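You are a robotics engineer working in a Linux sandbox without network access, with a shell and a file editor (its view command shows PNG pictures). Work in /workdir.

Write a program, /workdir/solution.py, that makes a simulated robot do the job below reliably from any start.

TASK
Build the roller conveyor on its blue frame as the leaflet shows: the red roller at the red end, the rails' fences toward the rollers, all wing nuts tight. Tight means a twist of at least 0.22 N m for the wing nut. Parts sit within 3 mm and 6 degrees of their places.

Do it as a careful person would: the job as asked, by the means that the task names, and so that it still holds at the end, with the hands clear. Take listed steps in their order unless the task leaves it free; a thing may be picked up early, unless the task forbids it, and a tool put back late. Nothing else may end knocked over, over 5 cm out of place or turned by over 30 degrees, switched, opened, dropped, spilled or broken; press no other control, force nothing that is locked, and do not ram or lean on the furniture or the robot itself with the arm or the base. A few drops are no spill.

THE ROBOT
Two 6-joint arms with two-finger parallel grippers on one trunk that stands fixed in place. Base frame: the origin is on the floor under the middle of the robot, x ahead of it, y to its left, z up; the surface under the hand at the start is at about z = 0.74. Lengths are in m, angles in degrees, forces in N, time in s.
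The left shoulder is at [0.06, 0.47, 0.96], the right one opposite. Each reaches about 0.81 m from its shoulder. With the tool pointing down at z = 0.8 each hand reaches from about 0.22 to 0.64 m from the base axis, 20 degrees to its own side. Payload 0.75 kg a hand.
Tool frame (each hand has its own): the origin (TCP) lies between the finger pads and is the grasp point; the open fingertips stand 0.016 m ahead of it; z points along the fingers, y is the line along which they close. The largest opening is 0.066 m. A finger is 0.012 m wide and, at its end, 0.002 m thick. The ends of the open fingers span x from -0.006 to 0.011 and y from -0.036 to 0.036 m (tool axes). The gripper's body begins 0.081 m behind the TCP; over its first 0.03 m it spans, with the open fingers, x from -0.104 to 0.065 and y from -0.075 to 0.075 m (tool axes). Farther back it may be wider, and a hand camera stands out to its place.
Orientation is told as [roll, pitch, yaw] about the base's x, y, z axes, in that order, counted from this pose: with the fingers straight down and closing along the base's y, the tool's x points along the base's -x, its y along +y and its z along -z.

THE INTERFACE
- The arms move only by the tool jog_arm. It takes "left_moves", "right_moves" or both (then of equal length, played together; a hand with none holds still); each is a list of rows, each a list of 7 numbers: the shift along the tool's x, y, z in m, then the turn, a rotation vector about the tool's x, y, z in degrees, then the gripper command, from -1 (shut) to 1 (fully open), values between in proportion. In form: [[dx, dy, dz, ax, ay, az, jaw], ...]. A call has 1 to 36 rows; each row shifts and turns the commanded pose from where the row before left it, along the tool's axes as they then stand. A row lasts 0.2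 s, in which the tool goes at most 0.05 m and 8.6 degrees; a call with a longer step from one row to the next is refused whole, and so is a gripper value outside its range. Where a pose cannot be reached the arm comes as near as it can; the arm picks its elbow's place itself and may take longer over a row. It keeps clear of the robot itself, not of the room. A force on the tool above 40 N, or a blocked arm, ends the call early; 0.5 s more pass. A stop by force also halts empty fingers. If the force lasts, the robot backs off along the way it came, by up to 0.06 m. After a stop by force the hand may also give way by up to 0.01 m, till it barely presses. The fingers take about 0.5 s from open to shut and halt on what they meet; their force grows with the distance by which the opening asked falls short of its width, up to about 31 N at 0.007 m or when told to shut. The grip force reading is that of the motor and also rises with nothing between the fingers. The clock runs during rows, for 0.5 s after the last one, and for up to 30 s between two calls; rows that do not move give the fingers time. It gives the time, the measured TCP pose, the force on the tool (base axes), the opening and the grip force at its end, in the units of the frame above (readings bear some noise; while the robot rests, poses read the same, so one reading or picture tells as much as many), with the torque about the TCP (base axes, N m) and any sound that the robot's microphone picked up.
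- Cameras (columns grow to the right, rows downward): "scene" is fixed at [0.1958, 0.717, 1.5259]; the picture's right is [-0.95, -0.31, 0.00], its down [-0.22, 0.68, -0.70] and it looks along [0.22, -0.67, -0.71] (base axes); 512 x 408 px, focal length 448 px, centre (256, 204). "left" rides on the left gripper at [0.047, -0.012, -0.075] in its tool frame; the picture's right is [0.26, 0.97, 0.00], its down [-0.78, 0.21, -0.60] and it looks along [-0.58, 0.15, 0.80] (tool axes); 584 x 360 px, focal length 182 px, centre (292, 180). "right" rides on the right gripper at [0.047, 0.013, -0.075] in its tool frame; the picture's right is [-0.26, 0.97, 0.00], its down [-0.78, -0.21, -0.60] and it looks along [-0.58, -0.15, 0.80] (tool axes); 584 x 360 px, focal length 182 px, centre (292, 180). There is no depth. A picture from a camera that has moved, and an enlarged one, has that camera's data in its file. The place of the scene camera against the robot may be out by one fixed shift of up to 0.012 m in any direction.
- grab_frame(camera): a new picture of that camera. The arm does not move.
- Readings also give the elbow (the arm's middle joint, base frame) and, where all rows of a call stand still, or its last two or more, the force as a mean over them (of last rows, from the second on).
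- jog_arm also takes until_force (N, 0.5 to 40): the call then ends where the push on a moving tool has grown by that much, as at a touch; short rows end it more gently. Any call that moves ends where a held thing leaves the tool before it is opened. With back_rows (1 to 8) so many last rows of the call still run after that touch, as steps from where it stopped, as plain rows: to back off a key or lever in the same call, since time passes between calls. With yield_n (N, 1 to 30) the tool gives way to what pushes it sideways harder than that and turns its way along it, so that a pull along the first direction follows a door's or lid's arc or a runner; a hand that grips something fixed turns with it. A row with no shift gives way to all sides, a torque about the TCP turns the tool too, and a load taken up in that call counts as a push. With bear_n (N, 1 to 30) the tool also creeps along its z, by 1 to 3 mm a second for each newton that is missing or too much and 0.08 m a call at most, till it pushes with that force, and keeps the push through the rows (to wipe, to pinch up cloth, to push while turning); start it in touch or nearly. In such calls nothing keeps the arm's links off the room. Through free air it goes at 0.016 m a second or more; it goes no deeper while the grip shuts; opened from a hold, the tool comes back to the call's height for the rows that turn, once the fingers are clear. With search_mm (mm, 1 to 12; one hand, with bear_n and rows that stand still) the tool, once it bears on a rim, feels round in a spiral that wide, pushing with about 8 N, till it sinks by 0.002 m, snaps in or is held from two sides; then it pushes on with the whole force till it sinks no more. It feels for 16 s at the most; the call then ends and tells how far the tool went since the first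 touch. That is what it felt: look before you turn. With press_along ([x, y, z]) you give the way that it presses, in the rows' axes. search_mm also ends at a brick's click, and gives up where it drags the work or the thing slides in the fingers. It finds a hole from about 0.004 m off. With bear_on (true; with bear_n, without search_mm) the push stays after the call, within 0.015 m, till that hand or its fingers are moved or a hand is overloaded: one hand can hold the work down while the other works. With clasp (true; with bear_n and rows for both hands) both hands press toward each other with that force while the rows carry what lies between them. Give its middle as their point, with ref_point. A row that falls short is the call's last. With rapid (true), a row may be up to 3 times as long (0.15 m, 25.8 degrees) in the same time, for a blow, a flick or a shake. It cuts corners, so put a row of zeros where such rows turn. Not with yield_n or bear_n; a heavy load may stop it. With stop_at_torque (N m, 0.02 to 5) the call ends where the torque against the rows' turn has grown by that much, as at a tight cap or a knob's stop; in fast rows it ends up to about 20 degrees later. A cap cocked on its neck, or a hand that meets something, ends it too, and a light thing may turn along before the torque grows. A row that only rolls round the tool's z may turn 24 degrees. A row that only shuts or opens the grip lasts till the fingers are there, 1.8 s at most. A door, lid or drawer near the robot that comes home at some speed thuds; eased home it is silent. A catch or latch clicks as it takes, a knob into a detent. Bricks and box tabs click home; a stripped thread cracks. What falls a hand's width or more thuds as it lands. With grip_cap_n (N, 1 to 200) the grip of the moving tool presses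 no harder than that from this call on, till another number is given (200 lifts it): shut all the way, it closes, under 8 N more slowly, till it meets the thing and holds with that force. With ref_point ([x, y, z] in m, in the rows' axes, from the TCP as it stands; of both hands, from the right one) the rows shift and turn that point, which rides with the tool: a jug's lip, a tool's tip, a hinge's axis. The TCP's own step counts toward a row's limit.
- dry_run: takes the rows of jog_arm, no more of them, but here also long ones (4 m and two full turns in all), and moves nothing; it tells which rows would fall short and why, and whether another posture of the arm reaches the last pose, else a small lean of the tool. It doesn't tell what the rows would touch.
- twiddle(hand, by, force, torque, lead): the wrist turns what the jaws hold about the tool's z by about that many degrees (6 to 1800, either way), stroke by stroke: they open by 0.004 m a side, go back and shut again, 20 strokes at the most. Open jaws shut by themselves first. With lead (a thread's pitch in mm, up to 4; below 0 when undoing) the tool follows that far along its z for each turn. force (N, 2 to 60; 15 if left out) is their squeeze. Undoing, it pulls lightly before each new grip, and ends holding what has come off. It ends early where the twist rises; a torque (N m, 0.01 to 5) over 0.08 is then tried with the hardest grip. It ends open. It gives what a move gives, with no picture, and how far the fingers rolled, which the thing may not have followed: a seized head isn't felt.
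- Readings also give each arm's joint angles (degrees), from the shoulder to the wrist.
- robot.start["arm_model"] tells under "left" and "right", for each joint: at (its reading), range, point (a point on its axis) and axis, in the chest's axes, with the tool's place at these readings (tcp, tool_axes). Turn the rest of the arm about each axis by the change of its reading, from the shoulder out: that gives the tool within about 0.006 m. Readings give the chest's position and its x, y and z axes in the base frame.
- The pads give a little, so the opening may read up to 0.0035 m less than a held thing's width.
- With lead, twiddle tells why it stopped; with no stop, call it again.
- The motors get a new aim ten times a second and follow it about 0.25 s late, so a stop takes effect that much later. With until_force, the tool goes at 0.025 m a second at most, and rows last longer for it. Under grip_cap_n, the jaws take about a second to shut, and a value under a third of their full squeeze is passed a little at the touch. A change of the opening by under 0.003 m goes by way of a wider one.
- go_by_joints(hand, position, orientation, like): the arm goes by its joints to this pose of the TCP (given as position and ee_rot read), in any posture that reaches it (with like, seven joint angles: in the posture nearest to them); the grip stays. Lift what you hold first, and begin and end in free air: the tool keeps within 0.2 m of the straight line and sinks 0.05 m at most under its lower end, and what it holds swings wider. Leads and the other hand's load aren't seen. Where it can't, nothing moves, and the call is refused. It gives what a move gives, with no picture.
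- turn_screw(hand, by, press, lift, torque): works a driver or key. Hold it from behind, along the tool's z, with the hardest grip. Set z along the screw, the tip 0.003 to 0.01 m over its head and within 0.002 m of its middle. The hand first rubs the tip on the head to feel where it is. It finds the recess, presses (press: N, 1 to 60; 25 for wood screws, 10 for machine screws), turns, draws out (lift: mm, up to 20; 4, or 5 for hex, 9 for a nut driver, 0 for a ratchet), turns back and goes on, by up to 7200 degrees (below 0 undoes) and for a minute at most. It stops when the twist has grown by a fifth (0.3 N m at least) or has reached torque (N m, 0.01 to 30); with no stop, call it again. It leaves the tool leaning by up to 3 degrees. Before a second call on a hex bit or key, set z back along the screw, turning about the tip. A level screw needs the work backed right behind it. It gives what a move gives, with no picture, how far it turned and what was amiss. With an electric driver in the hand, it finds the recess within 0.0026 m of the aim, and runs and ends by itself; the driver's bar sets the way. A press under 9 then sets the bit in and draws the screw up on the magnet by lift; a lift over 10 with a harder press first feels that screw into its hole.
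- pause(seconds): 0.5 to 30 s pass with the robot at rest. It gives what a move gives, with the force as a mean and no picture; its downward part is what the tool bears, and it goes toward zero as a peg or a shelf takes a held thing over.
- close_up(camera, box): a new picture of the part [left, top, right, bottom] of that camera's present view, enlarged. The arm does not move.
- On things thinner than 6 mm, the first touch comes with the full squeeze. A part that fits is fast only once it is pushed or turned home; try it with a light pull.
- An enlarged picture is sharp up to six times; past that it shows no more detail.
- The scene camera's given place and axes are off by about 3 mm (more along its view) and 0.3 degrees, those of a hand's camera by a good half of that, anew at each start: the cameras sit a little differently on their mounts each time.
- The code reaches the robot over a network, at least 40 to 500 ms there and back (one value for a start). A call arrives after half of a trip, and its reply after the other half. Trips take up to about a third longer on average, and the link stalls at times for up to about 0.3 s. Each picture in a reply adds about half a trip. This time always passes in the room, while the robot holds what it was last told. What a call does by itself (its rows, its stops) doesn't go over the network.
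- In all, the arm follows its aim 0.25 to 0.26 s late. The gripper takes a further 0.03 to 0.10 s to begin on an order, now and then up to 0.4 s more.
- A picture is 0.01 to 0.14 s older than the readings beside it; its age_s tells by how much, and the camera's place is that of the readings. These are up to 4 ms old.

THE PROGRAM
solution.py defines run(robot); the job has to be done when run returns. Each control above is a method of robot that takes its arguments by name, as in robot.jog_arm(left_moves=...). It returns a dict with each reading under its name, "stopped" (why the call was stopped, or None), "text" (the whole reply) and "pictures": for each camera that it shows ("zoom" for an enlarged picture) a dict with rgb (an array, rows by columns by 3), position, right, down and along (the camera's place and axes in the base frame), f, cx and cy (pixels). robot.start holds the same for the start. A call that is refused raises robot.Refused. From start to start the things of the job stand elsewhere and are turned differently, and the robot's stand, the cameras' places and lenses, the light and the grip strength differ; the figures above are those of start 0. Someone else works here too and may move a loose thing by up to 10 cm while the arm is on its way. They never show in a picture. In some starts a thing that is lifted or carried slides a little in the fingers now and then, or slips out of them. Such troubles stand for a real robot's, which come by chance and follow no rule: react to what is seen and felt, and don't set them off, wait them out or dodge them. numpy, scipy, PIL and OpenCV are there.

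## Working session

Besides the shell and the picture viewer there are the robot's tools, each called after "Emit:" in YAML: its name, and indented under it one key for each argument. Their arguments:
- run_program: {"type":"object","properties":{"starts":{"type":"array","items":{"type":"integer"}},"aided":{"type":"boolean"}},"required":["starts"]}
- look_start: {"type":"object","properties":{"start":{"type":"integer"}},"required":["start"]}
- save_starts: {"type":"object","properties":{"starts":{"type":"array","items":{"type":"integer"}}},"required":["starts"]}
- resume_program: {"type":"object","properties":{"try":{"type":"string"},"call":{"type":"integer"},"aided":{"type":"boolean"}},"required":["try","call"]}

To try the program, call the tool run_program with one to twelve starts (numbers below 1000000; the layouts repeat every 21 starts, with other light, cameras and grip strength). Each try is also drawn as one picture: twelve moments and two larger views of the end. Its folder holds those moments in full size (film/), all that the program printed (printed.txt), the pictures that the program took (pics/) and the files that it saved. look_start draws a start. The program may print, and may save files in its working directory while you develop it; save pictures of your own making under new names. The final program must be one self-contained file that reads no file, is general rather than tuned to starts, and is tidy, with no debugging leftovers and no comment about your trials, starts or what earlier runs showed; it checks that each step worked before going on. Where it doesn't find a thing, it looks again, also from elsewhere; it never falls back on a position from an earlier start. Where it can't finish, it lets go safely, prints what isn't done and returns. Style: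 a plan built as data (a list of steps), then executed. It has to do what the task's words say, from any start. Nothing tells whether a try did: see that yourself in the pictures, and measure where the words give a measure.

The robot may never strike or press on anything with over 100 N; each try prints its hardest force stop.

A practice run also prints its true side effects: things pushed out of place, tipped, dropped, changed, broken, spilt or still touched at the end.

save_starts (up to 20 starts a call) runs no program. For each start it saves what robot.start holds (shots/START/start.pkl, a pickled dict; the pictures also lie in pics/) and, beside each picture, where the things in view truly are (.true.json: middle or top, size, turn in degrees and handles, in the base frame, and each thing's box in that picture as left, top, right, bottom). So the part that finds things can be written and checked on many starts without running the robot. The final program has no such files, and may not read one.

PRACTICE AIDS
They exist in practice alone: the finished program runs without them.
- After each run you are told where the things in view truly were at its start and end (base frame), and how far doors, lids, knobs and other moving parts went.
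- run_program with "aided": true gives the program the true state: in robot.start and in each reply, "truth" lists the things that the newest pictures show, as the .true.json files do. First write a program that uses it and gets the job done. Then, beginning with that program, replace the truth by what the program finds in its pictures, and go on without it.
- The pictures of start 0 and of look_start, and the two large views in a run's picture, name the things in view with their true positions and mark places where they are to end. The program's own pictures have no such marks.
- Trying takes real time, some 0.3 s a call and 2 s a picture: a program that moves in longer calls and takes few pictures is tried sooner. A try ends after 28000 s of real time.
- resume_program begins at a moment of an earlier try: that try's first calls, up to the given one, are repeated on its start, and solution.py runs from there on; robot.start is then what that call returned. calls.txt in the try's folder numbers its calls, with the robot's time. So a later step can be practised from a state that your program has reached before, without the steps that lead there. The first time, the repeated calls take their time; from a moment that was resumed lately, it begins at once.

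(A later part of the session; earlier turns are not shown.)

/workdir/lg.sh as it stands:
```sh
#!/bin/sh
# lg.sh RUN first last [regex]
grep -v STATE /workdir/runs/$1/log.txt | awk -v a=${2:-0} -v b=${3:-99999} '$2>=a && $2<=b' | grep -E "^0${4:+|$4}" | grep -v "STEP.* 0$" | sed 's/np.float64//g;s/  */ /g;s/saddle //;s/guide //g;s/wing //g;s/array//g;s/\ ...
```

Emit:
run_program:
  starts: [43,44,46,47,52,53,54,57,58,59,60,71]

```text
start 43: the program ran to its end; ended at 3155 s after 1850 calls; force stops 0; side effects: none; picture: runs/025_start43/film.png
truly, at the start (base frame, m): saddle bush middle [0.359, -0.265, 0.754], turned 86.0 degrees; saddle bush middle [0.629, -0.192, 0.754], turned 131.0 degrees; saddle bush middle [0.43, -0.164, 0.754], turned -80.0 degrees; saddle bush middle [0.348, -0.325, 0.754], turned 165.0 degrees; saddle bush middle [0.379, -0.169, 0.754], turned -108.0 degrees; saddle bush middle [0.618, -0.124, 0.754], turned 152.0 degrees; saddle bush middle [0.702, -0.209, 0.754], turned 168.0 degrees; saddle bush middle [0.441, -0.261, 0.754], turned -57.0 degrees; steel roller middle [0.329, 0.433, 0.775], turned -22.0 degrees; steel roller middle [0.53, 0.353, 0.775], turned -22.0 degrees; steel roller middle [0.463, 0.38, 0.775], turned -22.0 degrees; brake roller middle [0.396, 0.406, 0.775], turned -22.0 degrees; guide rail middle [0.352, 0.059, 0.755], turned -92.0 degrees; guide rail middle [0.283, 0.073, 0.755], turned -92.0 degrees; wing nut middle [0.308, -0.253, 0.75], turned -71.0 degrees; wing nut middle [0.492, -0.153, 0.75], turned -71.0 degrees
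truly, at the end (base frame, m): saddle bush middle [0.428, 0.177, 0.786], turned 88.0 degrees; saddle bush middle [0.427, 0.107, 0.786], turned -92.0 degrees; saddle bush middle [0.562, -0.037, 0.786], turned -92.0 degrees; saddle bush middle [0.566, 0.103, 0.786], turned 88.0 degrees; saddle bush middle [0.568, 0.172, 0.786], turned 88.0 degrees; steel roller middle [0.494, 0.034, 0.789], turned -92.0 degrees; steel roller middle [0.498, 0.174, 0.789], turned -92.0 degrees; steel roller middle [0.496, 0.105, 0.789], turned -92.0 degrees; brake roller middle [0.493, -0.034, 0.789], turned -92.0 degrees; guide rail middle [0.419, 0.072, 0.815], turned 88.0 degrees; guide rail middle [0.571, 0.067, 0.815], turned -92.0 degrees; wing nut middle [0.414, -0.076, 0.814], turned 10.0 degrees; wing nut middle [0.576, 0.215, 0.814], turned -80.0 degrees; wing nut middle [0.566, -0.081, 0.814], turned 176.0 degrees; wing nut middle [0.424, 0.22, 0.814], turned -98.0 degrees; end disc middle [0.36, 0.545, 0.779], turned -90.0 degrees
Trying to put a guide rail over its studs: the guide rail has turned too far in the fingers.
Trying to put a guide rail over its studs: the guide rail does not go in.
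Trying to put a guide rail over its studs: the guide rail does not go in.
Trying to put a guide rail over its studs: the guide rail is not where it was thought to be.
cpu 138 s, 198 MB

start 44: the program ran to its end; ended at 2063 s after 1444 calls; force stops 0; side effects: none; picture: runs/025_start44/film.png
truly, at the start (base frame, m): saddle bush middle [0.297, -0.15, 0.754], turned -104.0 degrees; saddle bush middle [0.604, -0.251, 0.754], turned -120.0 degrees; saddle bush middle [0.484, -0.296, 0.754], turned 52.0 degrees; saddle bush middle [0.353, -0.292, 0.754], turned -49.0 degrees; saddle bush middle [0.381, -0.169, 0.754], turned 122.0 degrees; saddle bush middle [0.655, -0.037, 0.754], turned -24.0 degrees; saddle bush middle [0.432, -0.223, 0.754], turned 13.0 degrees; saddle bush middle [0.286, -0.109, 0.754], turned -17.0 degrees; steel roller middle [0.335, 0.355, 0.775], turned -1.0 degrees; steel roller middle [0.551, 0.351, 0.775], turned -1.0 degrees; steel roller middle [0.479, 0.352, 0.775], turned -1.0 degrees; brake roller middle [0.407, 0.353, 0.775], turned -1.0 degrees; guide rail middle [0.375, 0.094, 0.755], turned -87.0 degrees; guide rail middle [0.308, 0.091, 0.755], turned -90.0 degrees; wing nut middle [0.317, -0.211, 0.75], turned 100.0 degrees; wing nut middle [0.457, -0.174, 0.75], turned -154.0 degrees
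truly, at the end (base frame, m): saddle bush middle [0.425, 0.106, 0.786], turned -93.0 degrees; saddle bush middle [0.429, 0.176, 0.786], turned -93.0 degrees; saddle bush middle [0.565, 0.099, 0.786], turned 87.0 degrees; saddle bush middle [0.558, -0.04, 0.786], turned 87.0 degrees; saddle bush middle [0.568, 0.169, 0.786], turned -93.0 degrees; steel roller middle [0.491, 0.033, 0.789], turned 87.0 degrees; steel roller middle [0.498, 0.172, 0.789], turned 87.0 degrees; steel roller middle [0.495, 0.103, 0.789], turned 87.0 degrees; brake roller middle [0.488, -0.037, 0.789], turned 87.0 degrees; guide rail middle [0.418, 0.072, 0.815], turned 87.0 degrees; guide rail middle [0.57, 0.064, 0.815], turned -93.0 degrees; wing nut middle [0.41, -0.076, 0.814], turned -169.0 degrees; wing nut middle [0.562, -0.084, 0.814], turned -5.0 degrees; wing nut middle [0.577, 0.212, 0.814], turned 99.0 degrees; wing nut middle [0.425, 0.22, 0.814], turned -91.0 degrees; dust cap middle [0.495, 0.535, 0.748], turned 90.0 degrees
Trying to bring the frame within reach: the guide rail is not where it was thought to be.
cpu 130 s, 195 MB

start 46: the program ran to its end; ended at 2510 s after 1517 calls; force stops 0; side effects: none; picture: runs/025_start46/film.png
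truly, at the start (base frame, m): saddle bush middle [0.41, -0.213, 0.754], turned 94.0 degrees; saddle bush middle [0.528, -0.113, 0.754], turned -174.0 degrees; saddle bush middle [0.534, -0.176, 0.754], turned -120.0 degrees; saddle bush middle [0.363, -0.176, 0.754], turned -48.0 degrees; saddle bush middle [0.643, -0.33, 0.754], turned 94.0 degrees; saddle bush middle [0.414, -0.276, 0.754], turned -169.0 degrees; saddle bush middle [0.357, -0.228, 0.754], turned -173.0 degrees; saddle bush middle [0.287, -0.144, 0.754], turned -27.0 degrees; steel roller middle [0.392, 0.379, 0.775], turned -2.0 degrees; steel roller middle [0.608, 0.371, 0.775], turned -2.0 degrees; steel roller middle [0.536, 0.374, 0.775], turned -2.0 degrees; brake roller middle [0.464, 0.376, 0.775], turned -2.0 degrees; guide rail middle [0.379, 0.053, 0.755], turned -89.0 degrees; guide rail middle [0.327, 0.056, 0.755], turned 90.0 degrees; wing nut middle [0.461, -0.181, 0.75], turned 3.0 degrees; wing nut middle [0.413, -0.162, 0.75], turned -86.0 degrees
truly, at the end (base frame, m): saddle bush middle [0.426, 0.178, 0.786], turned -90.0 degrees; saddle bush middle [0.566, 0.107, 0.786], turned 90.0 degrees; saddle bush middle [0.426, 0.108, 0.786], turned -90.0 degrees; saddle bush middle [0.566, 0.177, 0.786], turned 90.0 degrees; steel roller middle [0.496, 0.038, 0.789], turned 90.0 degrees; steel roller middle [0.496, 0.177, 0.789], turned 90.0 degrees; steel roller middle [0.497, 0.108, 0.789], turned 90.0 degrees; brake roller middle [0.496, -0.033, 0.789], turned -90.0 degrees; guide rail middle [0.572, 0.072, 0.815], turned -90.0 degrees; guide rail middle [0.42, 0.072, 0.815], turned 90.0 degrees; wing nut middle [0.42, 0.221, 0.814], turned -89.0 degrees; wing nut middle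 [0.571, -0.076, 0.814], turned -15.0 degrees; wing nut middle [0.419, -0.075, 0.814], turned -166.0 degrees; wing nut middle [0.572, 0.22, 0.814], turned 105.0 degrees; end disc middle [0.36, 0.545, 0.779], turned -90.0 degrees; ball bearing middle [0.36, 0.592, 0.775], turned -90.0 degrees
cpu 128 s, 194 MB

start 47: the program ran to its end; ended at 2620 s after 1661 calls; force stops 0; side effects: none; picture: runs/025_start47/film.png
truly, at the start (base frame, m): saddle bush middle [0.456, -0.385, 0.754], turned 87.0 degrees; saddle bush middle [0.627, -0.372, 0.754], turned -111.0 degrees; saddle bush middle [0.397, -0.243, 0.754], turned 175.0 degrees; saddle bush middle [0.523, -0.24, 0.754], turned -115.0 degrees; saddle bush middle [0.523, -0.286, 0.754], turned 74.0 degrees; saddle bush middle [0.339, -0.312, 0.754], turned 113.0 degrees; saddle bush middle [0.441, -0.333, 0.754], turned 90.0 degrees; saddle bush middle [0.289, -0.284, 0.754], turned -76.0 degrees; steel roller middle [0.384, 0.283, 0.775], turned -2.0 degrees; steel roller middle [0.6, 0.274, 0.775], turned -2.0 degrees; steel roller middle [0.528, 0.277, 0.775], turned -2.0 degrees; brake roller middle [0.456, 0.28, 0.775], turned -2.0 degrees; guide rail middle [0.368, -0.046, 0.755], turned -87.0 degrees; guide rail middle [0.293, -0.016, 0.755], turned -90.0 degrees; wing nut middle [0.479, -0.312, 0.75], turned -92.0 degrees; wing nut middle [0.394, -0.391, 0.75], turned 135.0 degrees
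truly, at the end (base frame, m): saddle bush middle [0.481, -0.065, 0.786], turned 91.0 degrees; steel roller middle [0.413, -0.066, 0.789], turned -89.0 degrees; steel roller middle [0.41, 0.073, 0.789], turned 91.0 degrees; steel roller middle [0.412, 0.003, 0.789], turned 91.0 degrees; brake roller middle [0.414, -0.136, 0.789], turned 91.0 degrees; guide rail middle [0.333, -0.033, 0.815], turned 91.0 degrees; guide rail middle [0.486, -0.029, 0.815], turned -89.0 degrees; wing nut middle [0.479, -0.312, 0.75], turned -92.0 degrees; wing nut middle [0.394, -0.391, 0.75], turned 135.0 degrees; wing nut middle [0.482, 0.118, 0.814], turned -89.0 degrees; wing nut middle [0.269, 0.142, 0.748], turned -121.0 degrees; roller cradle middle [0.492, 0.278, 0.752], turned -92.0 degrees; conveyor frame middle [0.409, -0.031, 0.779], turned -89.0 degrees; end disc middle [0.36, 0.445, 0.779], turned -90.0 degrees; dust cap middle [0.495, 0.435, 0.748], turned 90.0 degrees; ball bearing middle [0.36, 0.492, 0.775], turned -90.0 degrees
Trying to put a guide rail over its studs: the guide rail does not go in.
Trying to put a guide rail over its studs: the guide rail does not go in.
Trying to put a guide rail over its studs: the guide rail does not go in.
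Trying to put a guide rail over its studs: the guide rail does not go in.
Trying to put a guide rail over its studs: the guide rail is not where it was thought to be.
Trying to screw a wing nut tight at the blue end: the wing nut is not where it was thought to be.
Trying to screw a wing nut tight at the blue end: the wing nut is not where it was thought to be.
Trying to screw a wing nut tight at the blue end: the wing nut is not where it was thought to be.
Trying to screw a wing nut tight at the blue end: the wing nut is not where it was thought to be.
Trying to screw a wing nut tight at the blue end: the wing nut is not where it was thought to be.
Trying to screw a wing nut tight at the blue end: the wing nut is not where it was thought to be.
gave up at 19 screw a wing nut tight at the blue end
cpu 182 s, 198 MB

start 52: the program ran to its end; ended at 2073 s after 1420 calls; force stops 0; side effects: none; picture: runs/025_start52/film.png
truly, at the start (base frame, m): saddle bush middle [0.326, -0.288, 0.754], turned -133.0 degrees; saddle bush middle [0.4, -0.255, 0.754], turned 122.0 degrees; saddle bush middle [0.444, -0.302, 0.754], turned 114.0 degrees; saddle bush middle [0.416, -0.348, 0.754], turned -24.0 degrees; saddle bush middle [0.629, -0.073, 0.754], turned -109.0 degrees; saddle bush middle [0.397, -0.406, 0.754], turned 6.0 degrees; saddle bush middle [0.561, -0.353, 0.754], turned 16.0 degrees; saddle bush middle [0.326, -0.352, 0.754], turned -128.0 degrees; steel roller middle [0.378, 0.246, 0.775], turned 22.0 degrees; steel roller middle [0.578, 0.328, 0.775], turned 22.0 degrees; steel roller middle [0.511, 0.301, 0.775], turned 22.0 degrees; brake roller middle [0.444, 0.274, 0.775], turned 22.0 degrees; guide rail middle [0.36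, -0.039, 0.755], turned -93.0 degrees; guide rail middle [0.294, -0.048, 0.755], turned -89.0 degrees; wing nut middle [0.292, -0.397, 0.75], turned -177.0 degrees; wing nut middle [0.545, -0.299, 0.75], turned 130.0 degrees
truly, at the end (base frame, m): saddle bush middle [0.427, -0.065, 0.786], turned -89.0 degrees; saddle bush middle [0.565, 0.006, 0.786], turned 91.0 degrees; saddle bush middle [0.426, 0.075, 0.786], turned -89.0 degrees; saddle bush middle [0.428, -0.135, 0.786], turned 90.0 degrees; saddle bush middle [0.567, -0.063, 0.786], turned -89.0 degrees; steel roller middle [0.497, -0.065, 0.789], turned 91.0 degrees; steel roller middle [0.495, 0.076, 0.789], turned 91.0 degrees; steel roller middle [0.496, 0.005, 0.789], turned 91.0 degrees; brake roller middle [0.498, -0.135, 0.789], turned -90.0 degrees; guide rail middle [0.572, -0.029, 0.815], turned -89.0 degrees; guide rail middle [0.42, -0.031, 0.815], turned 91.0 degrees; wing nut middle [0.574, -0.176, 0.814], turned -14.0 degrees; wing nut middle [0.422, -0.178, 0.814], turned 1.0 degrees; wing nut middle [0.419, 0.118, 0.814], turned -106.0 degrees; wing nut middle [0.571, 0.119, 0.814], turned -86.0 degrees; ball bearing middle [0.36, 0.492, 0.775], turned -90.0 degrees
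cpu 116 s, 195 MB

start 53: the program ran to its end; ended at 2254 s after 1494 calls; force stops 0; side effects: none; picture: runs/025_start53/film.png
truly, at the start (base frame, m): saddle bush middle [0.618, -0.148, 0.754], turned 99.0 degrees; saddle bush middle [0.518, -0.257, 0.754], turned 127.0 degrees; saddle bush middle [0.416, -0.232, 0.754], turned -179.0 degrees; saddle bush middle [0.441, -0.153, 0.754], turned -170.0 degrees; saddle bush middle [0.414, -0.331, 0.754], turned -126.0 degrees; saddle bush middle [0.633, 0.025, 0.754], turned -131.0 degrees; saddle bush middle [0.357, -0.198, 0.754], turned -94.0 degrees; saddle bush middle [0.679, -0.292, 0.754], turned 7.0 degrees; steel roller middle [0.392, 0.39, 0.775], turned 8.0 degrees; steel roller middle [0.605, 0.42, 0.775], turned 8.0 degrees; steel roller middle [0.534, 0.41, 0.775], turned 8.0 degrees; brake roller middle [0.463, 0.4, 0.775], turned 8.0 degrees; guide rail middle [0.377, 0.035, 0.755], turned -94.0 degrees; guide rail middle [0.309, -0.05, 0.755], turned -94.0 degrees; wing nut middle [0.352, -0.275, 0.75], turned -60.0 degrees; wing nut middle [0.495, -0.135, 0.75], turned 85.0 degrees
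truly, at the end (base frame, m): saddle bush middle [0.568, 0.175, 0.786], turned 88.0 degrees; saddle bush middle [0.562, -0.035, 0.786], turned -92.0 degrees; saddle bush middle [0.566, 0.106, 0.786], turned 88.0 degrees; saddle bush middle [0.426, 0.109, 0.786], turned -91.0 degrees; saddle bush middle [0.428, 0.179, 0.786], turned 88.0 degrees; steel roller middle [0.494, 0.037, 0.789], turned 88.0 degrees; steel roller middle [0.497, 0.177, 0.789], turned 88.0 degrees; steel roller middle [0.496, 0.108, 0.789], turned 88.0 degrees; brake roller middle [0.493, -0.032, 0.789], turned 88.0 degrees; guide rail middle [0.572, 0.07, 0.815], turned -92.0 degrees; guide rail middle [0.419, 0.075, 0.815], turned 88.0 degrees; wing nut middle [0.415, -0.073, 0.814], turned 11.0 degrees; wing nut middle [0.567, -0.078, 0.814], turned 177.0 degrees; wing nut middle [0.424, 0.223, 0.814], turned 84.0 degrees; wing nut middle [0.576, 0.218, 0.814], turned 101.0 degrees; end disc middle [0.36, 0.545, 0.779], turned -90.0 degrees
Trying to put a guide rail over its studs: the guide rail has slipped out.
cpu 135 s, 198 MB

start 54: the program ran to its end; ended at 2636 s after 1538 calls; force stops 0; side effects: none; picture: runs/025_start54/film.png
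truly, at the start (base frame, m): saddle bush middle [0.445, -0.296, 0.754], turned -174.0 degrees; saddle bush middle [0.381, -0.276, 0.754], turned -149.0 degrees; saddle bush middle [0.353, -0.357, 0.754], turned -90.0 degrees; saddle bush middle [0.501, -0.22, 0.754], turned 124.0 degrees; saddle bush middle [0.643, -0.257, 0.754], turned 145.0 degrees; saddle bush middle [0.463, -0.342, 0.754], turned -88.0 degrees; saddle bush middle [0.393, -0.423, 0.754], turned 129.0 degrees; saddle bush middle [0.677, -0.366, 0.754], turned 97.0 degrees; steel roller middle [0.476, 0.269, 0.775], turned 12.0 degrees; steel roller middle [0.688, 0.312, 0.775], turned 12.0 degrees; steel roller middle [0.617, 0.298, 0.775], turned 12.0 degrees; brake roller middle [0.547, 0.283, 0.775], turned 12.0 degrees; guide rail middle [0.421, -0.058, 0.755], turned -85.0 degrees; guide rail middle [0.345, -0.071, 0.755], turned -92.0 degrees; wing nut middle [0.41, -0.35, 0.75], turned -71.0 degrees; wing nut middle [0.581, -0.322, 0.75], turned -137.0 degrees
truly, at the end (base frame, m): saddle bush middle [0.622, -0.13, 0.786], turned -87.0 degrees; saddle bush middle [0.482, -0.138, 0.786], turned -87.0 degrees; saddle bush middle [0.617, -0.06, 0.786], turned 93.0 degrees; saddle bush middle [0.614, 0.01, 0.786], turned 93.0 degrees; saddle bush middle [0.478, -0.068, 0.786], turned -87.0 degrees; steel roller middle [0.548, -0.064, 0.789], turned -87.0 degrees; steel roller middle [0.539, 0.075, 0.789], turned 93.0 degrees; steel roller middle [0.544, 0.005, 0.789], turned 93.0 degrees; brake roller middle [0.553, -0.134, 0.789], turned -87.0 degrees; guide rail middle [0.622, -0.024, 0.815], turned -87.0 degrees; guide rail middle [0.47, -0.033, 0.815], turned 93.0 degrees;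 wing nut middle [0.478, -0.181, 0.814], turned -1.0 degrees; wing nut middle [0.461, 0.114, 0.814], turned -99.0 degrees; wing nut middle [0.613, 0.123, 0.814], turned 96.0 degrees; wing nut middle [0.63, -0.172, 0.814], turned 164.0 degrees; ball bearing middle [0.41, 0.492, 0.775], turned -90.0 degrees
Trying to set a saddle bush into its notch: the saddle bush is not where it was thought to be.
Trying to centre the rollers between their bushes: a roller does not stay midway between its bushes.
cpu 171 s, 195 MB

start 57: the program ran to its end; ended at 2594 s after 1474 calls; force stops 0; side effects: none; picture: runs/025_start57/film.png
truly, at the start (base frame, m): saddle bush middle [0.534, -0.288, 0.754], turned -57.0 degrees; saddle bush middle [0.523, -0.212, 0.754], turned 5.0 degrees; saddle bush middle [0.358, -0.194, 0.754], turned -59.0 degrees; saddle bush middle [0.354, -0.248, 0.754], turned 73.0 degrees; saddle bush middle [0.634, -0.124, 0.754], turned -47.0 degrees; saddle bush middle [0.336, -0.315, 0.754], turned 126.0 degrees; saddle bush middle [0.452, -0.297, 0.754], turned -31.0 degrees; saddle bush middle [0.615, -0.275, 0.754], turned -23.0 degrees; steel roller middle [0.404, 0.29, 0.775], turned -1.0 degrees; steel roller middle [0.62, 0.288, 0.775], turned -1.0 degrees; steel roller middle [0.548, 0.289, 0.775], turned -1.0 degrees; brake roller middle [0.476, 0.29, 0.775], turned -1.0 degrees; guide rail middle [0.369, 0.013, 0.755], turned -93.0 degrees; guide rail middle [0.295, -0.122, 0.755], turned 89.0 degrees; wing nut middle [0.391, -0.357, 0.75], turned -37.0 degrees; wing nut middle [0.399, -0.428, 0.75], turned -23.0 degrees
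truly, at the end (base frame, m): saddle bush middle [0.562, -0.063, 0.786], turned 90.0 degrees; saddle bush middle [0.423, 0.076, 0.786], turned -90.0 degrees; saddle bush middle [0.424, -0.133, 0.786], turned 90.0 degrees; saddle bush middle [0.562, 0.077, 0.786], turned -90.0 degrees; saddle bush middle [0.562, 0.007, 0.786], turned 90.0 degrees; steel roller middle [0.493, -0.064, 0.789], turned 90.0 degrees; steel roller middle [0.492, 0.076, 0.789], turned 90.0 degrees; steel roller middle [0.492, 0.007, 0.789], turned 90.0 degrees; brake roller middle [0.493, -0.133, 0.789], turned -90.0 degrees; guide rail middle [0.417, -0.03, 0.815], turned 90.0 degrees; guide rail middle [0.569, -0.028, 0.815], turned -90.0 degrees; wing nut middle [0.417, -0.177, 0.814], turned -178.0 degrees; wing nut middle [0.569, -0.176, 0.814], turned 163.0 degrees; wing nut middle [0.568, 0.12, 0.814], turned -86.0 degrees; wing nut middle [0.416, 0.119, 0.814], turned -104.0 degrees; dust cap middle [0.495, 0.435, 0.748], turned 90.0 degrees
Trying to set a saddle bush into its notch: the saddle bush is not where it was thought to be.
cpu 179 s, 195 MB

start 58: the program ran to its end; ended at 2863 s after 1660 calls; force stops 0; side effects: none; picture: runs/025_start58/film.png
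truly, at the start (base frame, m): saddle bush middle [0.29, -0.111, 0.754], turned 20.0 degrees; saddle bush middle [0.536, -0.115, 0.754], turned 93.0 degrees; saddle bush middle [0.62, -0.124, 0.754], turned -58.0 degrees; saddle bush middle [0.528, -0.162, 0.754], turned 107.0 degrees; saddle bush middle [0.614, -0.206, 0.754], turned 73.0 degrees; saddle bush middle [0.443, -0.128, 0.754], turned -116.0 degrees; saddle bush middle [0.495, -0.105, 0.754], turned -148.0 degrees; saddle bush middle [0.352, -0.093, 0.754], turned 122.0 degrees; steel roller middle [0.378, 0.43, 0.775], turned 6.0 degrees; steel roller middle [0.593, 0.451, 0.775], turned 6.0 degrees; steel roller middle [0.522, 0.444, 0.775], turned 6.0 degrees; brake roller middle [0.45, 0.437, 0.775], turned 6.0 degrees; guide rail middle [0.365, 0.128, 0.755], turned -93.0 degrees; guide rail middle [0.298, 0.124, 0.755], turned -93.0 degrees; wing nut middle [0.354, -0.169, 0.75], turned -170.0 degrees; wing nut middle [0.496, -0.287, 0.75], turned -141.0 degrees
truly, at the end (base frame, m): saddle bush middle [0.426, 0.155, 0.786], turned 89.0 degrees; saddle bush middle [0.565, 0.152, 0.786], turned 88.0 degrees; saddle bush middle [0.428, 0.225, 0.786], turned 88.0 degrees; saddle bush middle [0.567, 0.222, 0.786], turned -92.0 degrees; saddle bush middle [0.424, 0.085, 0.786], turned -91.0 degrees; saddle bush middle [0.422, 0.016, 0.786], turned -92.0 degrees; steel roller middle [0.494, 0.084, 0.789], turned 89.0 degrees; steel roller middle [0.498, 0.223, 0.789], turned 88.0 degrees; steel roller middle [0.495, 0.154, 0.789], turned 89.0 degrees; brake roller middle [0.494, 0.014, 0.789], turned 88.0 degrees; guide rail middle [0.571, 0.116, 0.815], turned -92.0 degrees; guide rail middle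 [0.419, 0.12, 0.815], turned 88.0 degrees; wing nut middle [0.415, -0.027, 0.814], turned 19.0 degrees; wing nut middle [0.567, -0.031, 0.814], turned 5.0 degrees; wing nut middle [0.423, 0.269, 0.814], turned -83.0 degrees; wing nut middle [0.575, 0.265, 0.814], turned 110.0 degrees
cpu 143 s, 195 MB

start 59: the program ran to its end; ended at 2276 s after 1531 calls; force stops 0; side effects: none; picture: runs/025_start59/film.png
truly, at the start (base frame, m): saddle bush middle [0.302, -0.247, 0.754], turned -47.0 degrees; saddle bush middle [0.675, -0.209, 0.754], turned -14.0 degrees; saddle bush middle [0.349, -0.137, 0.754], turned 10.0 degrees; saddle bush middle [0.476, -0.272, 0.754], turned 62.0 degrees; saddle bush middle [0.416, -0.162, 0.754], turned 19.0 degrees; saddle bush middle [0.298, -0.135, 0.754], turned -2.0 degrees; saddle bush middle [0.626, -0.236, 0.754], turned -161.0 degrees; steel roller middle [0.322, 0.429, 0.775], turned -2.0 degrees; steel roller middle [0.538, 0.421, 0.775], turned -2.0 degrees; steel roller middle [0.466, 0.424, 0.775], turned -2.0 degrees; brake roller middle [0.394, 0.426, 0.775], turned -2.0 degrees; guide rail middle [0.362, 0.07, 0.755], turned -89.0 degrees; guide rail middle [0.289, 0.075, 0.755], turned -86.0 degrees; wing nut middle [0.503, -0.158, 0.75], turned 7.0 degrees; wing nut middle [0.421, -0.107, 0.75], turned 144.0 degrees; wing nut middle [0.574, -0.133, 0.75], turned -2.0 degrees
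truly, at the end (base frame, m): saddle bush middle [0.43, 0.156, 0.786], turned 87.0 degrees; saddle bush middle [0.572, 0.22, 0.786], turned 87.0 degrees; saddle bush middle [0.423, 0.016, 0.786], turned -93.0 degrees; saddle bush middle [0.569, 0.149, 0.786], turned 87.0 degrees; saddle bush middle [0.426, 0.086, 0.786], turned 88.0 degrees; saddle bush middle [0.433, 0.226, 0.786], turned -93.0 degrees; steel roller middle [0.497, 0.083, 0.789], turned 88.0 degrees; steel roller middle [0.504, 0.223, 0.789], turned 88.0 degrees; steel roller middle [0.5, 0.152, 0.789], turned 87.0 degrees; brake roller middle [0.494, 0.014, 0.789], turned 87.0 degrees; guide rail middle [0.422, 0.121, 0.815], turned 87.0 degrees; guide rail middle [0.574, 0.115, 0.815], turned -93.0 degrees; wing nut middle [0.429, 0.269, 0.814], turned -90.0 degrees; wing nut middle [0.415, -0.027, 0.814], turned -163.0 degrees; wing nut middle [0.58, 0.262, 0.814], turned -74.0 degrees; wing nut middle [0.567, -0.034, 0.814], turned -173.0 degrees
cpu 120 s, 195 MB

start 60: the program ran to its end; ended at 2236 s after 1527 calls; force stops 0; side effects: none; picture: runs/025_start60/film.png
truly, at the start (base frame, m): saddle bush middle [0.516, -0.147, 0.754], turned 25.0 degrees; saddle bush middle [0.573, -0.261, 0.754], turned 123.0 degrees; saddle bush middle [0.467, -0.156, 0.754], turned 170.0 degrees; saddle bush middle [0.341, -0.113, 0.754], turned -134.0 degrees; saddle bush middle [0.327, 0.072, 0.754], turned 36.0 degrees; saddle bush middle [0.504, -0.337, 0.754], turned -165.0 degrees; saddle bush middle [0.359, -0.184, 0.754], turned -57.0 degrees; saddle bush middle [0.404, -0.183, 0.754], turned -176.0 degrees; steel roller middle [0.451, 0.361, 0.775], turned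 23.0 degrees; steel roller middle [0.65, 0.447, 0.775], turned 23.0 degrees; steel roller middle [0.583, 0.419, 0.775], turned 23.0 degrees; brake roller middle [0.517, 0.39, 0.775], turned 23.0 degrees; guide rail middle [0.386, 0.057, 0.755], turned -89.0 degrees; guide rail middle [0.279, 0.154, 0.755], turned -91.0 degrees; wing nut middle [0.4, -0.257, 0.75], turned -180.0 degrees; wing nut middle [0.488, -0.259, 0.75], turned 142.0 degrees
truly, at the end (base frame, m): saddle bush middle [0.57, 0.172, 0.786], turned -93.0 degrees; saddle bush middle [0.567, 0.102, 0.786], turned -93.0 degrees; saddle bush middle [0.431, 0.179, 0.786], turned -93.0 degrees; saddle bush middle [0.424, 0.039, 0.786], turned 87.0 degrees; saddle bush middle [0.427, 0.109, 0.786], turned -93.0 degrees; saddle bush middle [0.561, -0.038, 0.786], turned 87.0 degrees; steel roller middle [0.495, 0.036, 0.789], turned 87.0 degrees; steel roller middle [0.501, 0.176, 0.789], turned 87.0 degrees; steel roller middle [0.497, 0.106, 0.789], turned 87.0 degrees; brake roller middle [0.493, -0.034, 0.789], turned -93.0 degrees; guide rail middle [0.42, 0.073, 0.815], turned 87.0 degrees; guide rail middle [0.573, 0.066, 0.815], turned -93.0 degrees; wing nut middle [0.564, -0.081, 0.814], turned -7.0 degrees; wing nut middle [0.413, -0.074, 0.814], turned 10.0 degrees; wing nut middle [0.427, 0.222, 0.814], turned 93.0 degrees; wing nut middle [0.579, 0.215, 0.814], turned 104.0 degrees
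cpu 133 s, 195 MB

start 71: the program ran to its end; ended at 2569 s after 1563 calls; force stops 1, the hardest at 41 N; side effects: none; picture: runs/025_start71/film.png
truly, at the start (base frame, m): saddle bush middle [0.504, -0.032, 0.754], turned -68.0 degrees; saddle bush middle [0.409, -0.045, 0.754], turned -23.0 degrees; saddle bush middle [0.571, -0.064, 0.754], turned 125.0 degrees; saddle bush middle [0.321, -0.183, 0.754], turned 159.0 degrees; saddle bush middle [0.295, -0.234, 0.754], turned -84.0 degrees; saddle bush middle [0.469, -0.218, 0.754], turned 129.0 degrees; saddle bush middle [0.586, 0.136, 0.754], turned -90.0 degrees; saddle bush middle [0.475, -0.175, 0.754], turned -180.0 degrees; steel roller middle [0.282, 0.435, 0.775], turned 4.0 degrees; steel roller middle [0.498, 0.449, 0.775], turned 4.0 degrees; steel roller middle [0.426, 0.444, 0.775], turned 4.0 degrees; brake roller middle [0.354, 0.44, 0.775], turned 4.0 degrees; guide rail middle [0.326, 0.112, 0.755], turned -89.0 degrees; guide rail middle [0.257, 0.11, 0.755], turned 90.0 degrees; wing nut middle [0.369, -0.109, 0.75], turned 157.0 degrees; wing nut middle [0.489, -0.076, 0.75], turned 178.0 degrees
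truly, at the end (base frame, m): saddle bush middle [0.375, 0.218, 0.786], turned 90.0 degrees; saddle bush middle [0.377, 0.288, 0.786], turned -90.0 degrees; saddle bush middle [0.375, 0.078, 0.786], turned 90.0 degrees; saddle bush middle [0.516, 0.287, 0.786], turned -90.0 degrees; saddle bush middle [0.375, 0.147, 0.786], turned 90.0 degrees; saddle bush middle [0.515, 0.217, 0.786], turned 90.0 degrees; steel roller middle [0.446, 0.147, 0.789], turned 90.0 degrees; steel roller middle [0.448, 0.287, 0.789], turned 90.0 degrees; steel roller middle [0.444, 0.218, 0.789], turned 89.0 degrees; brake roller middle [0.446, 0.077, 0.789], turned 90.0 degrees; guide rail middle [0.522, 0.181, 0.815], turned -90.0 degrees; guide rail middle [0.37, 0.182, 0.815], turned 89.0 degrees; wing nut middle [0.371, 0.331, 0.814], turned 107.0 degrees; wing nut middle [0.369, 0.035, 0.814], turned -117.0 degrees; wing nut middle [0.521, 0.034, 0.814], turned -100.0 degrees; wing nut middle [0.523, 0.33, 0.814], turned -68.0 degrees
Trying to screw a wing nut tight at the blue end: the wing nut is not where it was thought to be.
cpu 147 s, 195 MB
```

```bash
cd /workdir; W=170 ./lg.sh 025_start47 850 | grep -v "twists" | head -90
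```

```text
853 1359s BLOCKED [-0.53 1.17 -12.43]
882 1397s fitted rail [-0.28 -0.18 1.84 0.2 0.34 -0.33]
882 1397s pick rail [327 -47 0] right cost 0.20 lean 0 w 3 to [371 -29 59]
910 1439s BLOCKED [-1.15 0.24 -7.78]
927 1460s BLOCKED [-0.34 -0.59 -7.7 ]
944 1482s BLOCKED [-1.77 -2.78 -7.68]
961 1503s BLOCKED [-0.63 -0.52 -7.84]
981 1529s BLOCKED [1.05 -0.31 -9.72]
982 1531s TROUBLE the rail does not go in
982 1531s STEP 16 put a rail over its studs 1
993 1553s pick rail [328 -45 0] right cost 0.20 lean 0 w 3 to [371 -29 59]
1024 1601s BLOCKED [-0.59 2.07 -7.46]
1039 1619s BLOCKED [-1.19 -2.81 -5.78]
1067 1655s BLOCKED [1.24 1.8 -6.09]
1091 1687s BLOCKED [-0.55 -1.05 -5.51]
1111 1713s BLOCKED [0.1 -0.1 -6.17]
1112 1715s TROUBLE the rail does not go in
1112 1715s STEP 16 put a rail over its studs 2
1123 1738s pick rail [330 -43 0] right cost 0.55 lean 0 w 3 to [371 -29 59]
1148 1778s BLOCKED [-0.4 1.35 -9.44]
1172 1809s BLOCKED [-0.85 -1.29 -7.05]
1189 1830s BLOCKED [-0.56 -1.19 -4.95]
1212 1858s BLOCKED [1.26 0.73 -4.9 ]
1238 1894s BLOCKED [-2.51 -3.16 -5.47]
1239 1897s TROUBLE the rail does not go in
1239 1897s STEP 16 put a rail over its studs 3
1250 1920s pick rail [333 -40 0] right cost 0.33 lean 5 w 3 to [371 -30 59]
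1277 1963s BLOCKED [-0.03 -0.39 -7.47]
1294 1986s BLOCKED [-1.02 -2.99 -6.42]
1317 2016s BLOCKED [3.36 2.85 -4.53]
1338 2045s BLOCKED [-0.61 -1.49 -4.84]
1361 2074s BLOCKED [4.45 5.08 -4.71]
1362 2076s TROUBLE the rail does not go in
1362 2076s STEP 16 put a rail over its studs 4
1373 2101s pick rail [337 -38 0] right cost 1.92 lean 0 w 3 to [371 -29 59]
1375 2107s TROUBLE the rail is not where it was thought to be
1375 2107s STEP 16 put a rail over its studs 5
1382 2118s pick rail [330 37 0] right cost 0.73 lean 5 w 3 to [371 -29 59]
1413 2171s fitted rail [-0.1 0.36 0.69 0.33 0.48 0.07]
1413 2171s draw -40.00 strain [0.02] [0] []
1413 2171s slide -40.00 [((0.3570054459756593), ([-0.02, 1 , -0 , 0 , -0 , -1 ])), ((0.39029348911989686), ([0.02, -1 , 0 , 0 , -0 , -1 ]))]
1463 2261s frame at [408.51 -29.41 -0.17 -0.04 -0.06 1.34]
1463 2261s pick nut [428 166 0] left cost 0.68 lean 0 w 16 to [481 120 63]
1492 2305s started [-0.66 0.36 -3.95] rose 0.04 [-0.3, -1.0, -1.2] in tool [-0.04 -0.06 19.31]
1579 2451s tight 10 63.11
1579 2451s pick nut [317 204 -0] left cost 0.69 lean 0 w 16 to [328 118 63]
1582 2456s TROUBLE the nut is not where it was thought to be
1582 2456s STEP 19 screw a nut tight at the blue end 1
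1589 2466s pick nut [308 200 14] left cost 3.58 lean 3 w 37 to [300 204 8]
1595 2492s TROUBLE the nut is not where it was thought to be
1595 2492s STEP 19 screw a nut tight at the blue end 2
1601 2500s pick nut [308 196 8] left cost 5.09 lean 9 w 37 to [300 186 5]
1607 2514s TROUBLE the nut is not where it was thought to be
1607 2514s STEP 19 screw a nut tight at the blue end 3
1613 2522s pick nut [326 174 12] left cost 3.74 lean 3 w 37 to [318 186 8]
1628 2552s pick nut [320 184 8] left cost 6.17 lean 1 w 37 to [336 186 5]
1635 2564s TROUBLE the nut is not where it was thought to be
1635 2564s STEP 19 screw a nut tight at the blue end 4
1641 2574s pick nut [315 184 9] left cost 5.47 lean 20 w 37 to [318 204 5]
1648 2592s TROUBLE the nut is not where it was thought to be
1648 2592s STEP 19 screw a nut tight at the blue end 5
1654 2602s pick nut [322 186 8] left cost 7.63 lean 15 w 37 to [372 168 5]
1661 2620s TROUBLE the nut is not where it was thought to be
```

```bash
cd /workdir && export OMP_NUM_THREADS=1 OPENBLAS_NUM_THREADS=1; W=170 ./lg.sh 025_start47 882 945 "." | head -70; W=170 ./lg.sh 025_start47 1579 1602 "." ; cat dev/multi.py
```

```text
882 1397s see rail q 0.98 sh 0.49 chi 1 [-1.1 -0.2 -1.7] [0.2 0.2 -0.3]
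882 1397s fitted rail [-0.28 -0.18 1.84 0.2 0.34 -0.33]
882 1397s pick rail [327 -47 0] right cost 0.20 lean 0 w 3 to [371 -29 59]
884 1401s see rail q 0.59 sh 0.57 chi 0 [0.6 -0.2 0.3] [0.1 -0 -0.1]
885 1403s inch [-2.18 0.61 -4.02] cmd [-3.68 3.61 -2.77] went [-2.49 0.23 -5.12] F [-2.0, -3.7, 1.9]
885 1403s settle 1 [0.01 0.64 0.37] [-0.46 0.01 -0.09]
887 1405s see rail q 0.56 sh 0.64 chi 1 [1.1 -0.2 -0.2] [-0.2 0.2 -0.1]
888 1406s inch [-0.21 -0.19 -1.33] cmd [1.29 1.31 -0.08] went [-0.29 -0.29 -2.41] F [-5.4, -6.7, 1.0]
888 1406s settle 1 [0.07 0.11 0.84] [-0.04 -0.19 0.02]
889 1408s gripped 2.40 26.90
891 1410s see rail q 0.95 sh 0.22 chi 0 [-0 0.1 0.1] [-0.4 0.2 -0 ]
894 1419s see rail q 0.94 sh 0.22 chi 1 [0 0.1 0.3] [0.3 0.6 0 ]
895 1419s see frame q 0.86 sh 0.14 chi 0 [0.2 -0.2 0.1] [0.1 0 -0.1]
896 1421s settle 1 [-0.08 0.59 0.65] [-0.39 0.02 -0.05]
897 1421s see rail q 0.80 sh 0.22 chi 0 [0 -0 -0.1] [-0 0.2 -0 ]
898 1421s see frame q 0.81 sh 0.12 chi 1 [-0.1 0 -0.2] [0.1 0 -0.1]
899 1423s inch [-0.1 0.6 -3.35] cmd [-3.1 3.6 -3.35] went [0.51 0.61 -3.1 ] F [-6.3, -10.2, -0.5]
900 1425s inch [-0.5 0.09 -0.72] cmd [-0 0.59 -0.72] went [0.8 1.19 -0.5 ] F [-6.6, -10.4, -0.7]
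901 1426s inch [-1.22 -0.96 -0.28] cmd [-0.72 0.04 4.72] went [-1.72 -0.1 0.29] F [-1.7, -2.8, -1.1]
902 1427s inch [0.28 -0.75 -0.53] cmd [3.28 -5.25 1.97] went [-0.19 -0.79 -1.61] F [5.9, 9.3, -2.7]
903 1428s inch [0.45 -0.03 0.84] cmd [1.45 1.47 -1.66] went [0.6 0 0.51] F [-4.9, -6.1, -3.2]
903 1428s settle 1 [-0.08 -0.09 0.48] [-0.51 0.31 -0.23]
904 1430s inch [-0.08 -0.09 -7 ] cmd [-2.08 -2.59 -9.5 ] went [0.02 -1.02 -7.25] F [4.6, 7.6, 0.8]
904 1430s down [-0.16 0.91 -14.27] [0.29 0.12 0.29] [4.6 7.6 0.8]
905 1432s inch [-0.16 0.91 -6.56] cmd [-5.16 2.41 -11.56] went [-1.29 0.15 -6.16] F [4.8, 5.6, 4.2]
905 1432s down [0.98 0.69 -8.08] [-0.13 -0.15 0.23] [4.8 5.6 4.2]
906 1433s inch [0.98 0.69 -3.84] cmd [4.98 -2.81 -3.84] went [1.01 0.89 -0 ] F [-1.8, 1.5, 6.3]
906 1433s down [-0.14 -0.33 -8.07] [-0.34 -0.45 0.14] [-1.8 1.5 6.3]
907 1435s inch [-0.21 -0.5 -2.16] cmd [-1.21 -1.5 0.34] went [0.21 0.1 -0.09] F [3.3, 7.1, 7.6]
907 1435s down [-0.35 -0.48 -7.98] [-0.35 -0.55 0.14] [3.3 7.1 7.6]
908 1437s inch [-0.69 -0.97 -1.12] cmd [-0.19 0.03 3.88] went [-0.19 0 0.11] F [6.4, 10.4, 3.8]
908 1437s down [-0.16 -0.54 -8.09] [-0.35 -0.65 0.15] [6.4 10.4 3.8]
909 1439s inch [-0.39 -1.34 -4.16] cmd [2.11 2.16 -1.66] went [1.09 -0.69 -0.3 ] F [1.8, 1.9, 4.3]
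909 1439s down [-1.2 0.24 -7.79] [-0.24 -0.46 0.24] [1.8 1.9 4.3]
910 1439s see rail q 0.64 sh 0.22 chi 0 [0 -0.1 -0.2] [-0 -0 0]
910 1439s BLOCKED [-1.15 0.24 -7.78]
912 1441s see rail q 0.73 sh 0.22 chi 0 [0 0.1 -0.2] [0 -0.5 -0.2]
913 1441s see frame q 0.84 sh 0.12 chi 0 [0 -0.1 -0.2] [0 0 0]
913 1441s settle 1 [-0.51 0.94 1.74] [0.11 0.1 -0.42]
914 1441s see rail q 0.74 sh 0.25 chi 2 [0 -0 -0.2] [0.1 -2.3 -0.3]
915 1441s see frame q 0.92 sh 0.12 chi 1 [-0.4 -0.1 -0.1] [0 0.1 -0 ]
917 1445s inch [-0.75 1.7 0.72] cmd [-3.75 5.7 -3.03] went [-1.71 1.29 -0 ] F [0.6, -0.3, -3.0]
918 1446s inch [0.71 0.62 0.72] cmd [4.71 -2.88 -0.53] went [1.81 0.6 1.8 ] F [-4.4, -5.3, -3.6]
919 1448s inch [-0.91 -0.01 -0.8 ] cmd [-6.41 1.49 2.95] went [-1.3 0 -0.7] F [7.5, 10.8, -3.3]
919 1448s settle 1 [0.28 0.03 -0.25] [0.13 -0.11 0.15]
920 1449s inch [0.28 0.03 -7 ] cmd [0.78 -1.97 -13.25] went [0.22 0.34 -6.05] F [4.5, 4.7, 0.2]
920 1449s down [-0.11 -0.51 -16.19] [-0.55 -0.59 -0.09] [4.5 4.7 0.2]
921 1451s inch [-0.11 -0.51 -7 ] cmd [-1.61 -0.51 -10.75] went [-0.3 0.33 -5.14] F [3.2, 2.6, 2.1]
921 1451s down [0.07 -1 -11.04] [-0.87 -0.98 -0.03] [3.2 2.6 2.1]
922 1453s inch [0.07 -1 -5.52] cmd [3.57 -3 -4.27] went [0.75 0.2 -2.61] F [-0.8, 1.6, 3.6]
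922 1453s down [-0.78 -1.35 -8.42] [-1.08 -1.27 -0 ] [-0.8 1.6 3.6]
923 1455s inch [-0.78 -1.35 -4.32] cmd [2.22 2.65 3.18] went [1.38 1.42 -0.1 ] F [-1.6, -2.1, 0.9]
923 1455s down [-2.03 -2.59 -8.33] [-0.87 -0.98 -0.04] [-1.6 -2.1 0.9]
924 1456s inch [-3.05 -3.88 -6.48] cmd [-2.55 -2.38 1.02] went [-0.68 -1.09 -0.7 ] F [6.2, 7.7, 2.5]
924 1456s down [-1.35 -1.5 -7.62] [-0.87 -0.98 -0.02] [6.2 7.7 2.5]
925 1458s inch [-2.71 -2.99 -5.2 ] cmd [-4.71 2.51 -1.45] went [-0.68 -0.89 0.11] F [5.9, 8.0, 4.0]
925 1458s down [-0.68 -0.67 -7.73] [-0.87 -1.08 0.09] [5.9 8 4 ]
926 1460s inch [-1.7 -1.68 -4 ] cmd [-0.2 -0.18 -1.5 ] went [-0.3 -0.1 -0 ] F [6.1, 6.8, 5.8]
926 1460s down [-0.39 -0.59 -7.73] [-0.87 -1.07 0.19] [6.1 6.8 5.8]
927 1460s see rail q 0.53 sh 0.26 chi 0 [-0 -0.1 -0.2] [0 -0.4 0.3]
927 1460s BLOCKED [-0.34 -0.59 -7.7 ]
929 1462s see rail q 0.69 sh 0.26 chi 3 [0 -0 -0.1] [0.4 -2.5 -0.4]
930 1462s see frame q 0.85 sh 0.12 chi 1 [0.4 0.1 -0.1] [-0.1 0.1 0.1]
931 1464s settle 1 [0.07 -0.8 -0.64] [0.11 -0.35 -0.16]
932 1464s see rail q 0.69 sh 0.26 chi 0 [-0 -0 -0] [-0 -0.6 0.1]
933 1464s see frame q 0.80 sh 0.13 chi 0 [-0 -0 0.1] [-0 -0 -0.1]
934 1466s inch [0.03 -0.55 -4.32] cmd [-1.47 -0.55 -6.82] went [0.45 0.11 -2.62] F [5.6, 8.0, -0.4]
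935 1468s inch [-0.48 -0.76 -2.07] cmd [-0.98 -0.26 -0.82] went [-0.38 -0.59 -1.51] F [5.3, 7.0, -1.3]
935 1468s settle 1 [-0.18 -0.3 -0.93] [0.38 -0.26 -0.11]
936 1469s inch [-0.18 -0.3 -7 ] cmd [-1.18 -0.8 -12 ] went [-0.07 -0.34 -6.45] F [2.1, 4.1, 0.7]
1579 2451s tight 10 63.11
1579 2451s pick nut [317 204 -0] left cost 0.69 lean 0 w 16 to [328 118 63]
1582 2456s see nut q 0.09 sh 1.00 chi 3 [0.3 2.5 0 ] [0 -0 -0.2]
1582 2456s see nut q 0.20 sh 0.98 chi 8 [-4.6 7.3 1 ] [0.8 -1.2 0.4]
1582 2456s TROUBLE the nut is not where it was thought to be
1582 2456s STEP 19 screw a nut tight at the blue end 1
1585 2463s see frame q 0.85 sh 0.47 chi 1 [-1 -0.3 0.3] [0.1 0.2 0.2]
1587 2466s see frame q 0.82 sh 0.28 chi 1 [-0.1 0.7 -0.2] [0 -0.1 -0 ]
1587 2466s match [324 120] 0.73
1588 2466s identify nut [343.43 123.85 8.21] up [0.29 0.96 0.01] [0.71 0.78 0.79] sh 0.28 other 0.78 378
1588 2466s match [315 198] 0.73
1589 2466s identify nut [307.98 199.75 13.66] up [-0.01 0.84 -0.54] [0.57 0.71 0.71] sh 1.00 other 0.33 126
1589 2466s match [453 132] 0.66
1589 2466s pick nut [308 200 14] left cost 3.58 lean 3 w 37 to [300 204 8]
1591 2486s see nut q 0.79 sh 1.00 chi 1 [0.6 -0.3 -0.7] [-0 0.1 0.1]
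1591 2486s settle 1 [0.55 0.81 -0.05] [-0.09 -0.42 -0.12]
1593 2488s see nut q 0.78 sh 1.00 chi 1 [0.3 -0.4 -0.1] [-0.1 -0.1 0 ]
1593 2488s settle 1 [0.51 -0.25 -0.53] [0.1 0.14 -0.26]
1594 2490s gripped 13.40 26.90
1595 2492s TROUBLE the nut is not where it was thought to be
1595 2492s STEP 19 screw a nut tight at the blue end 2
1598 2496s see frame q 0.86 sh 0.48 chi 1 [-0.2 -0.2 0.3] [0.2 0.1 0 ]
1600 2500s see frame q 0.85 sh 0.24 chi 1 [-0.1 0.8 -0.1] [0 -0.1 -0 ]
1600 2500s match [318 195] 0.78
1601 2500s identify nut [307.86 195.69 6.33] up [0.14 0.99 0.09] [0.69 0.71 0.71] sh 1.00 other 0.40 126
1601 2500s match [483 96] 0.75
1601 2500s match [471 132] 0.66
1601 2500s pick nut [308 196 8] left cost 5.09 lean 9 w 37 to [300 186 5]
"""multi.py scale cols RUN:calls ..."""
import sys;sys.path.insert(0,'/workdir/dev')
from show import *
ims=[]
for a in sys.argv[3:]:
    r,c=a.split(':')
    for k in c.split(','):show(r,[k],1,'/tmp/a.png',float(sys.argv[1]));ims.append(np.array(Image.open('/tmp/a.png')))
sheet(ims,cols=int(sys.argv[2]))
```

```bash
cd /workdir && export OMP_NUM_THREADS=1 OPENBLAS_NUM_THREADS=1; python dev/multi.py 0.9 3 025_start47:884,887,897,910,927,1382,1582,1593,1601;  ./lg.sh 025_start47 0 882 "identify|see" | grep -i rail
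```

```text
36 51s identify rail [297 -18 0] up [0 0 1] [0.99 0.99 0.99] sh 1.00 other 0 6
37 51s identify rail [369 -54 0] up [0 0 1] [0.91 0.91 0.91] sh 0.95 other 0 6
121 179s draw -56 strain [1.84] [0.98] [('rail', ([366., -43]), ([327., -48]))]
121 179s pick rail [366 -43 0] right cost 0.02 lean 0 w 3 to [327 -48 0]
124 197s see rail q 0.46 sh 0.66 chi 34 [0.3 -7.8 0.8] [-0.1 0 -0.1]
124 197s see rail q 0.75 sh 0.66 chi 6 [1.2 -7.9 0.8] [-0.3 -0.2 -0 ]
128 202s see rail q 0.71 sh 0.65 chi 1 [1 -0.3 -0.5] [0 0.2 -0.1]
132 207s see rail q 0.91 sh 0.27 chi 0 [0 0.2 -0.3] [-0.3 0.8 -0.1]
134 211s see rail q 0.95 sh 0.27 chi 0 [0 0 -0.1] [0.2 -0.3 0.2]
139 218s see rail q 0.51 sh 0.69 chi 0 [0.4 0.2 0.1] [-0 -0 0.1]
139 218s see rail q 0.64 sh 0.69 chi 0 [1.3 0.2 0.2] [-0.1 -0.1 0.1]
754 1227s pick rail [292 -14 0] right cost 1.88 lean 20 w 3 to [523 -27 60]
757 1234s see rail q 0.97 sh 0.50 chi 2 [-1.3 -0.5 -0.2] [-0.1 0.1 0.1]
759 1236s see rail q 0.97 sh 0.62 chi 3 [-0.1 -0.1 -0.3] [-0.2 0 -0.1]
763 1241s see rail q 1.00 sh 0.22 chi 0 [-0 0.2 0.1] [-0.4 0.1 0.1]
765 1247s see rail q 0.61 sh 0.22 chi 2 [-0 0.3 -0 ] [-0.3 -0.2 -0.3]
770 1251s see rail q 0.67 sh 0.22 chi 2 [-0 0.3 -0 ] [-0.4 0.9 0.2]
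783 1271s see rail q 0.65 sh 0.22 chi 1 [0 0 -0.1] [-0.2 0.8 0.2]
785 1273s see rail q 0.65 sh 0.22 chi 1 [0 0.2 -0.2] [0.1 0.7 -0.1]
788 1276s see rail q 0.66 sh 0.22 chi 0 [0 0 0] [-0.1 0.9 -0.1]
802 1293s see rail q 0.64 sh 0.22 chi 1 [0 0.1 -0.1] [-0.1 0.9 0.3]
804 1295s see rail q 0.68 sh 0.22 chi 0 [0 0.1 -0.1] [0.1 0.2 -0.1]
811 1302s see rail q 0.66 sh 0.23 chi 0 [0 -0 -0.1] [-0 0.8 -0 ]
822 1317s see rail q 0.59 sh 0.22 chi 1 [0 -0.1 -0.1] [-0.4 0.5 0.1]
824 1320s see rail q 0.64 sh 0.23 chi 0 [-0 0.1 -0.1] [0.3 0.5 -0.2]
831 1326s see rail q 0.63 sh 0.22 chi 0 [0 0 -0.1] [0.1 0.7 -0.2]
853 1359s see rail q 0.70 sh 0.23 chi 1 [-0 0.1 -0.1] [0.1 -0.7 -0.3]
855 1361s see rail q 0.71 sh 0.23 chi 0 [-0 -0.1 0.1] [-0.1 -0.6 -0.1]
861 1367s see rail q 0.66 sh 0.23 chi 0 [-0 -0 -0] [-0 -0.3 0.2]
879 1394s see rail q 0.82 sh 0.22 chi 4 [0 -0.2 -0.9] [0.1 -1.7 0.4]
882 1397s see rail q 0.98 sh 0.49 chi 1 [-1.1 -0.2 -1.7] [0.2 0.2 -0.3]
882 1397s fitted rail [-0.28 -0.18 1.84 0.2 0.34 -0.33]
882 1397s pick rail [327 -47 0] right cost 0.20 lean 0 w 3 to [371 -29 59]
```

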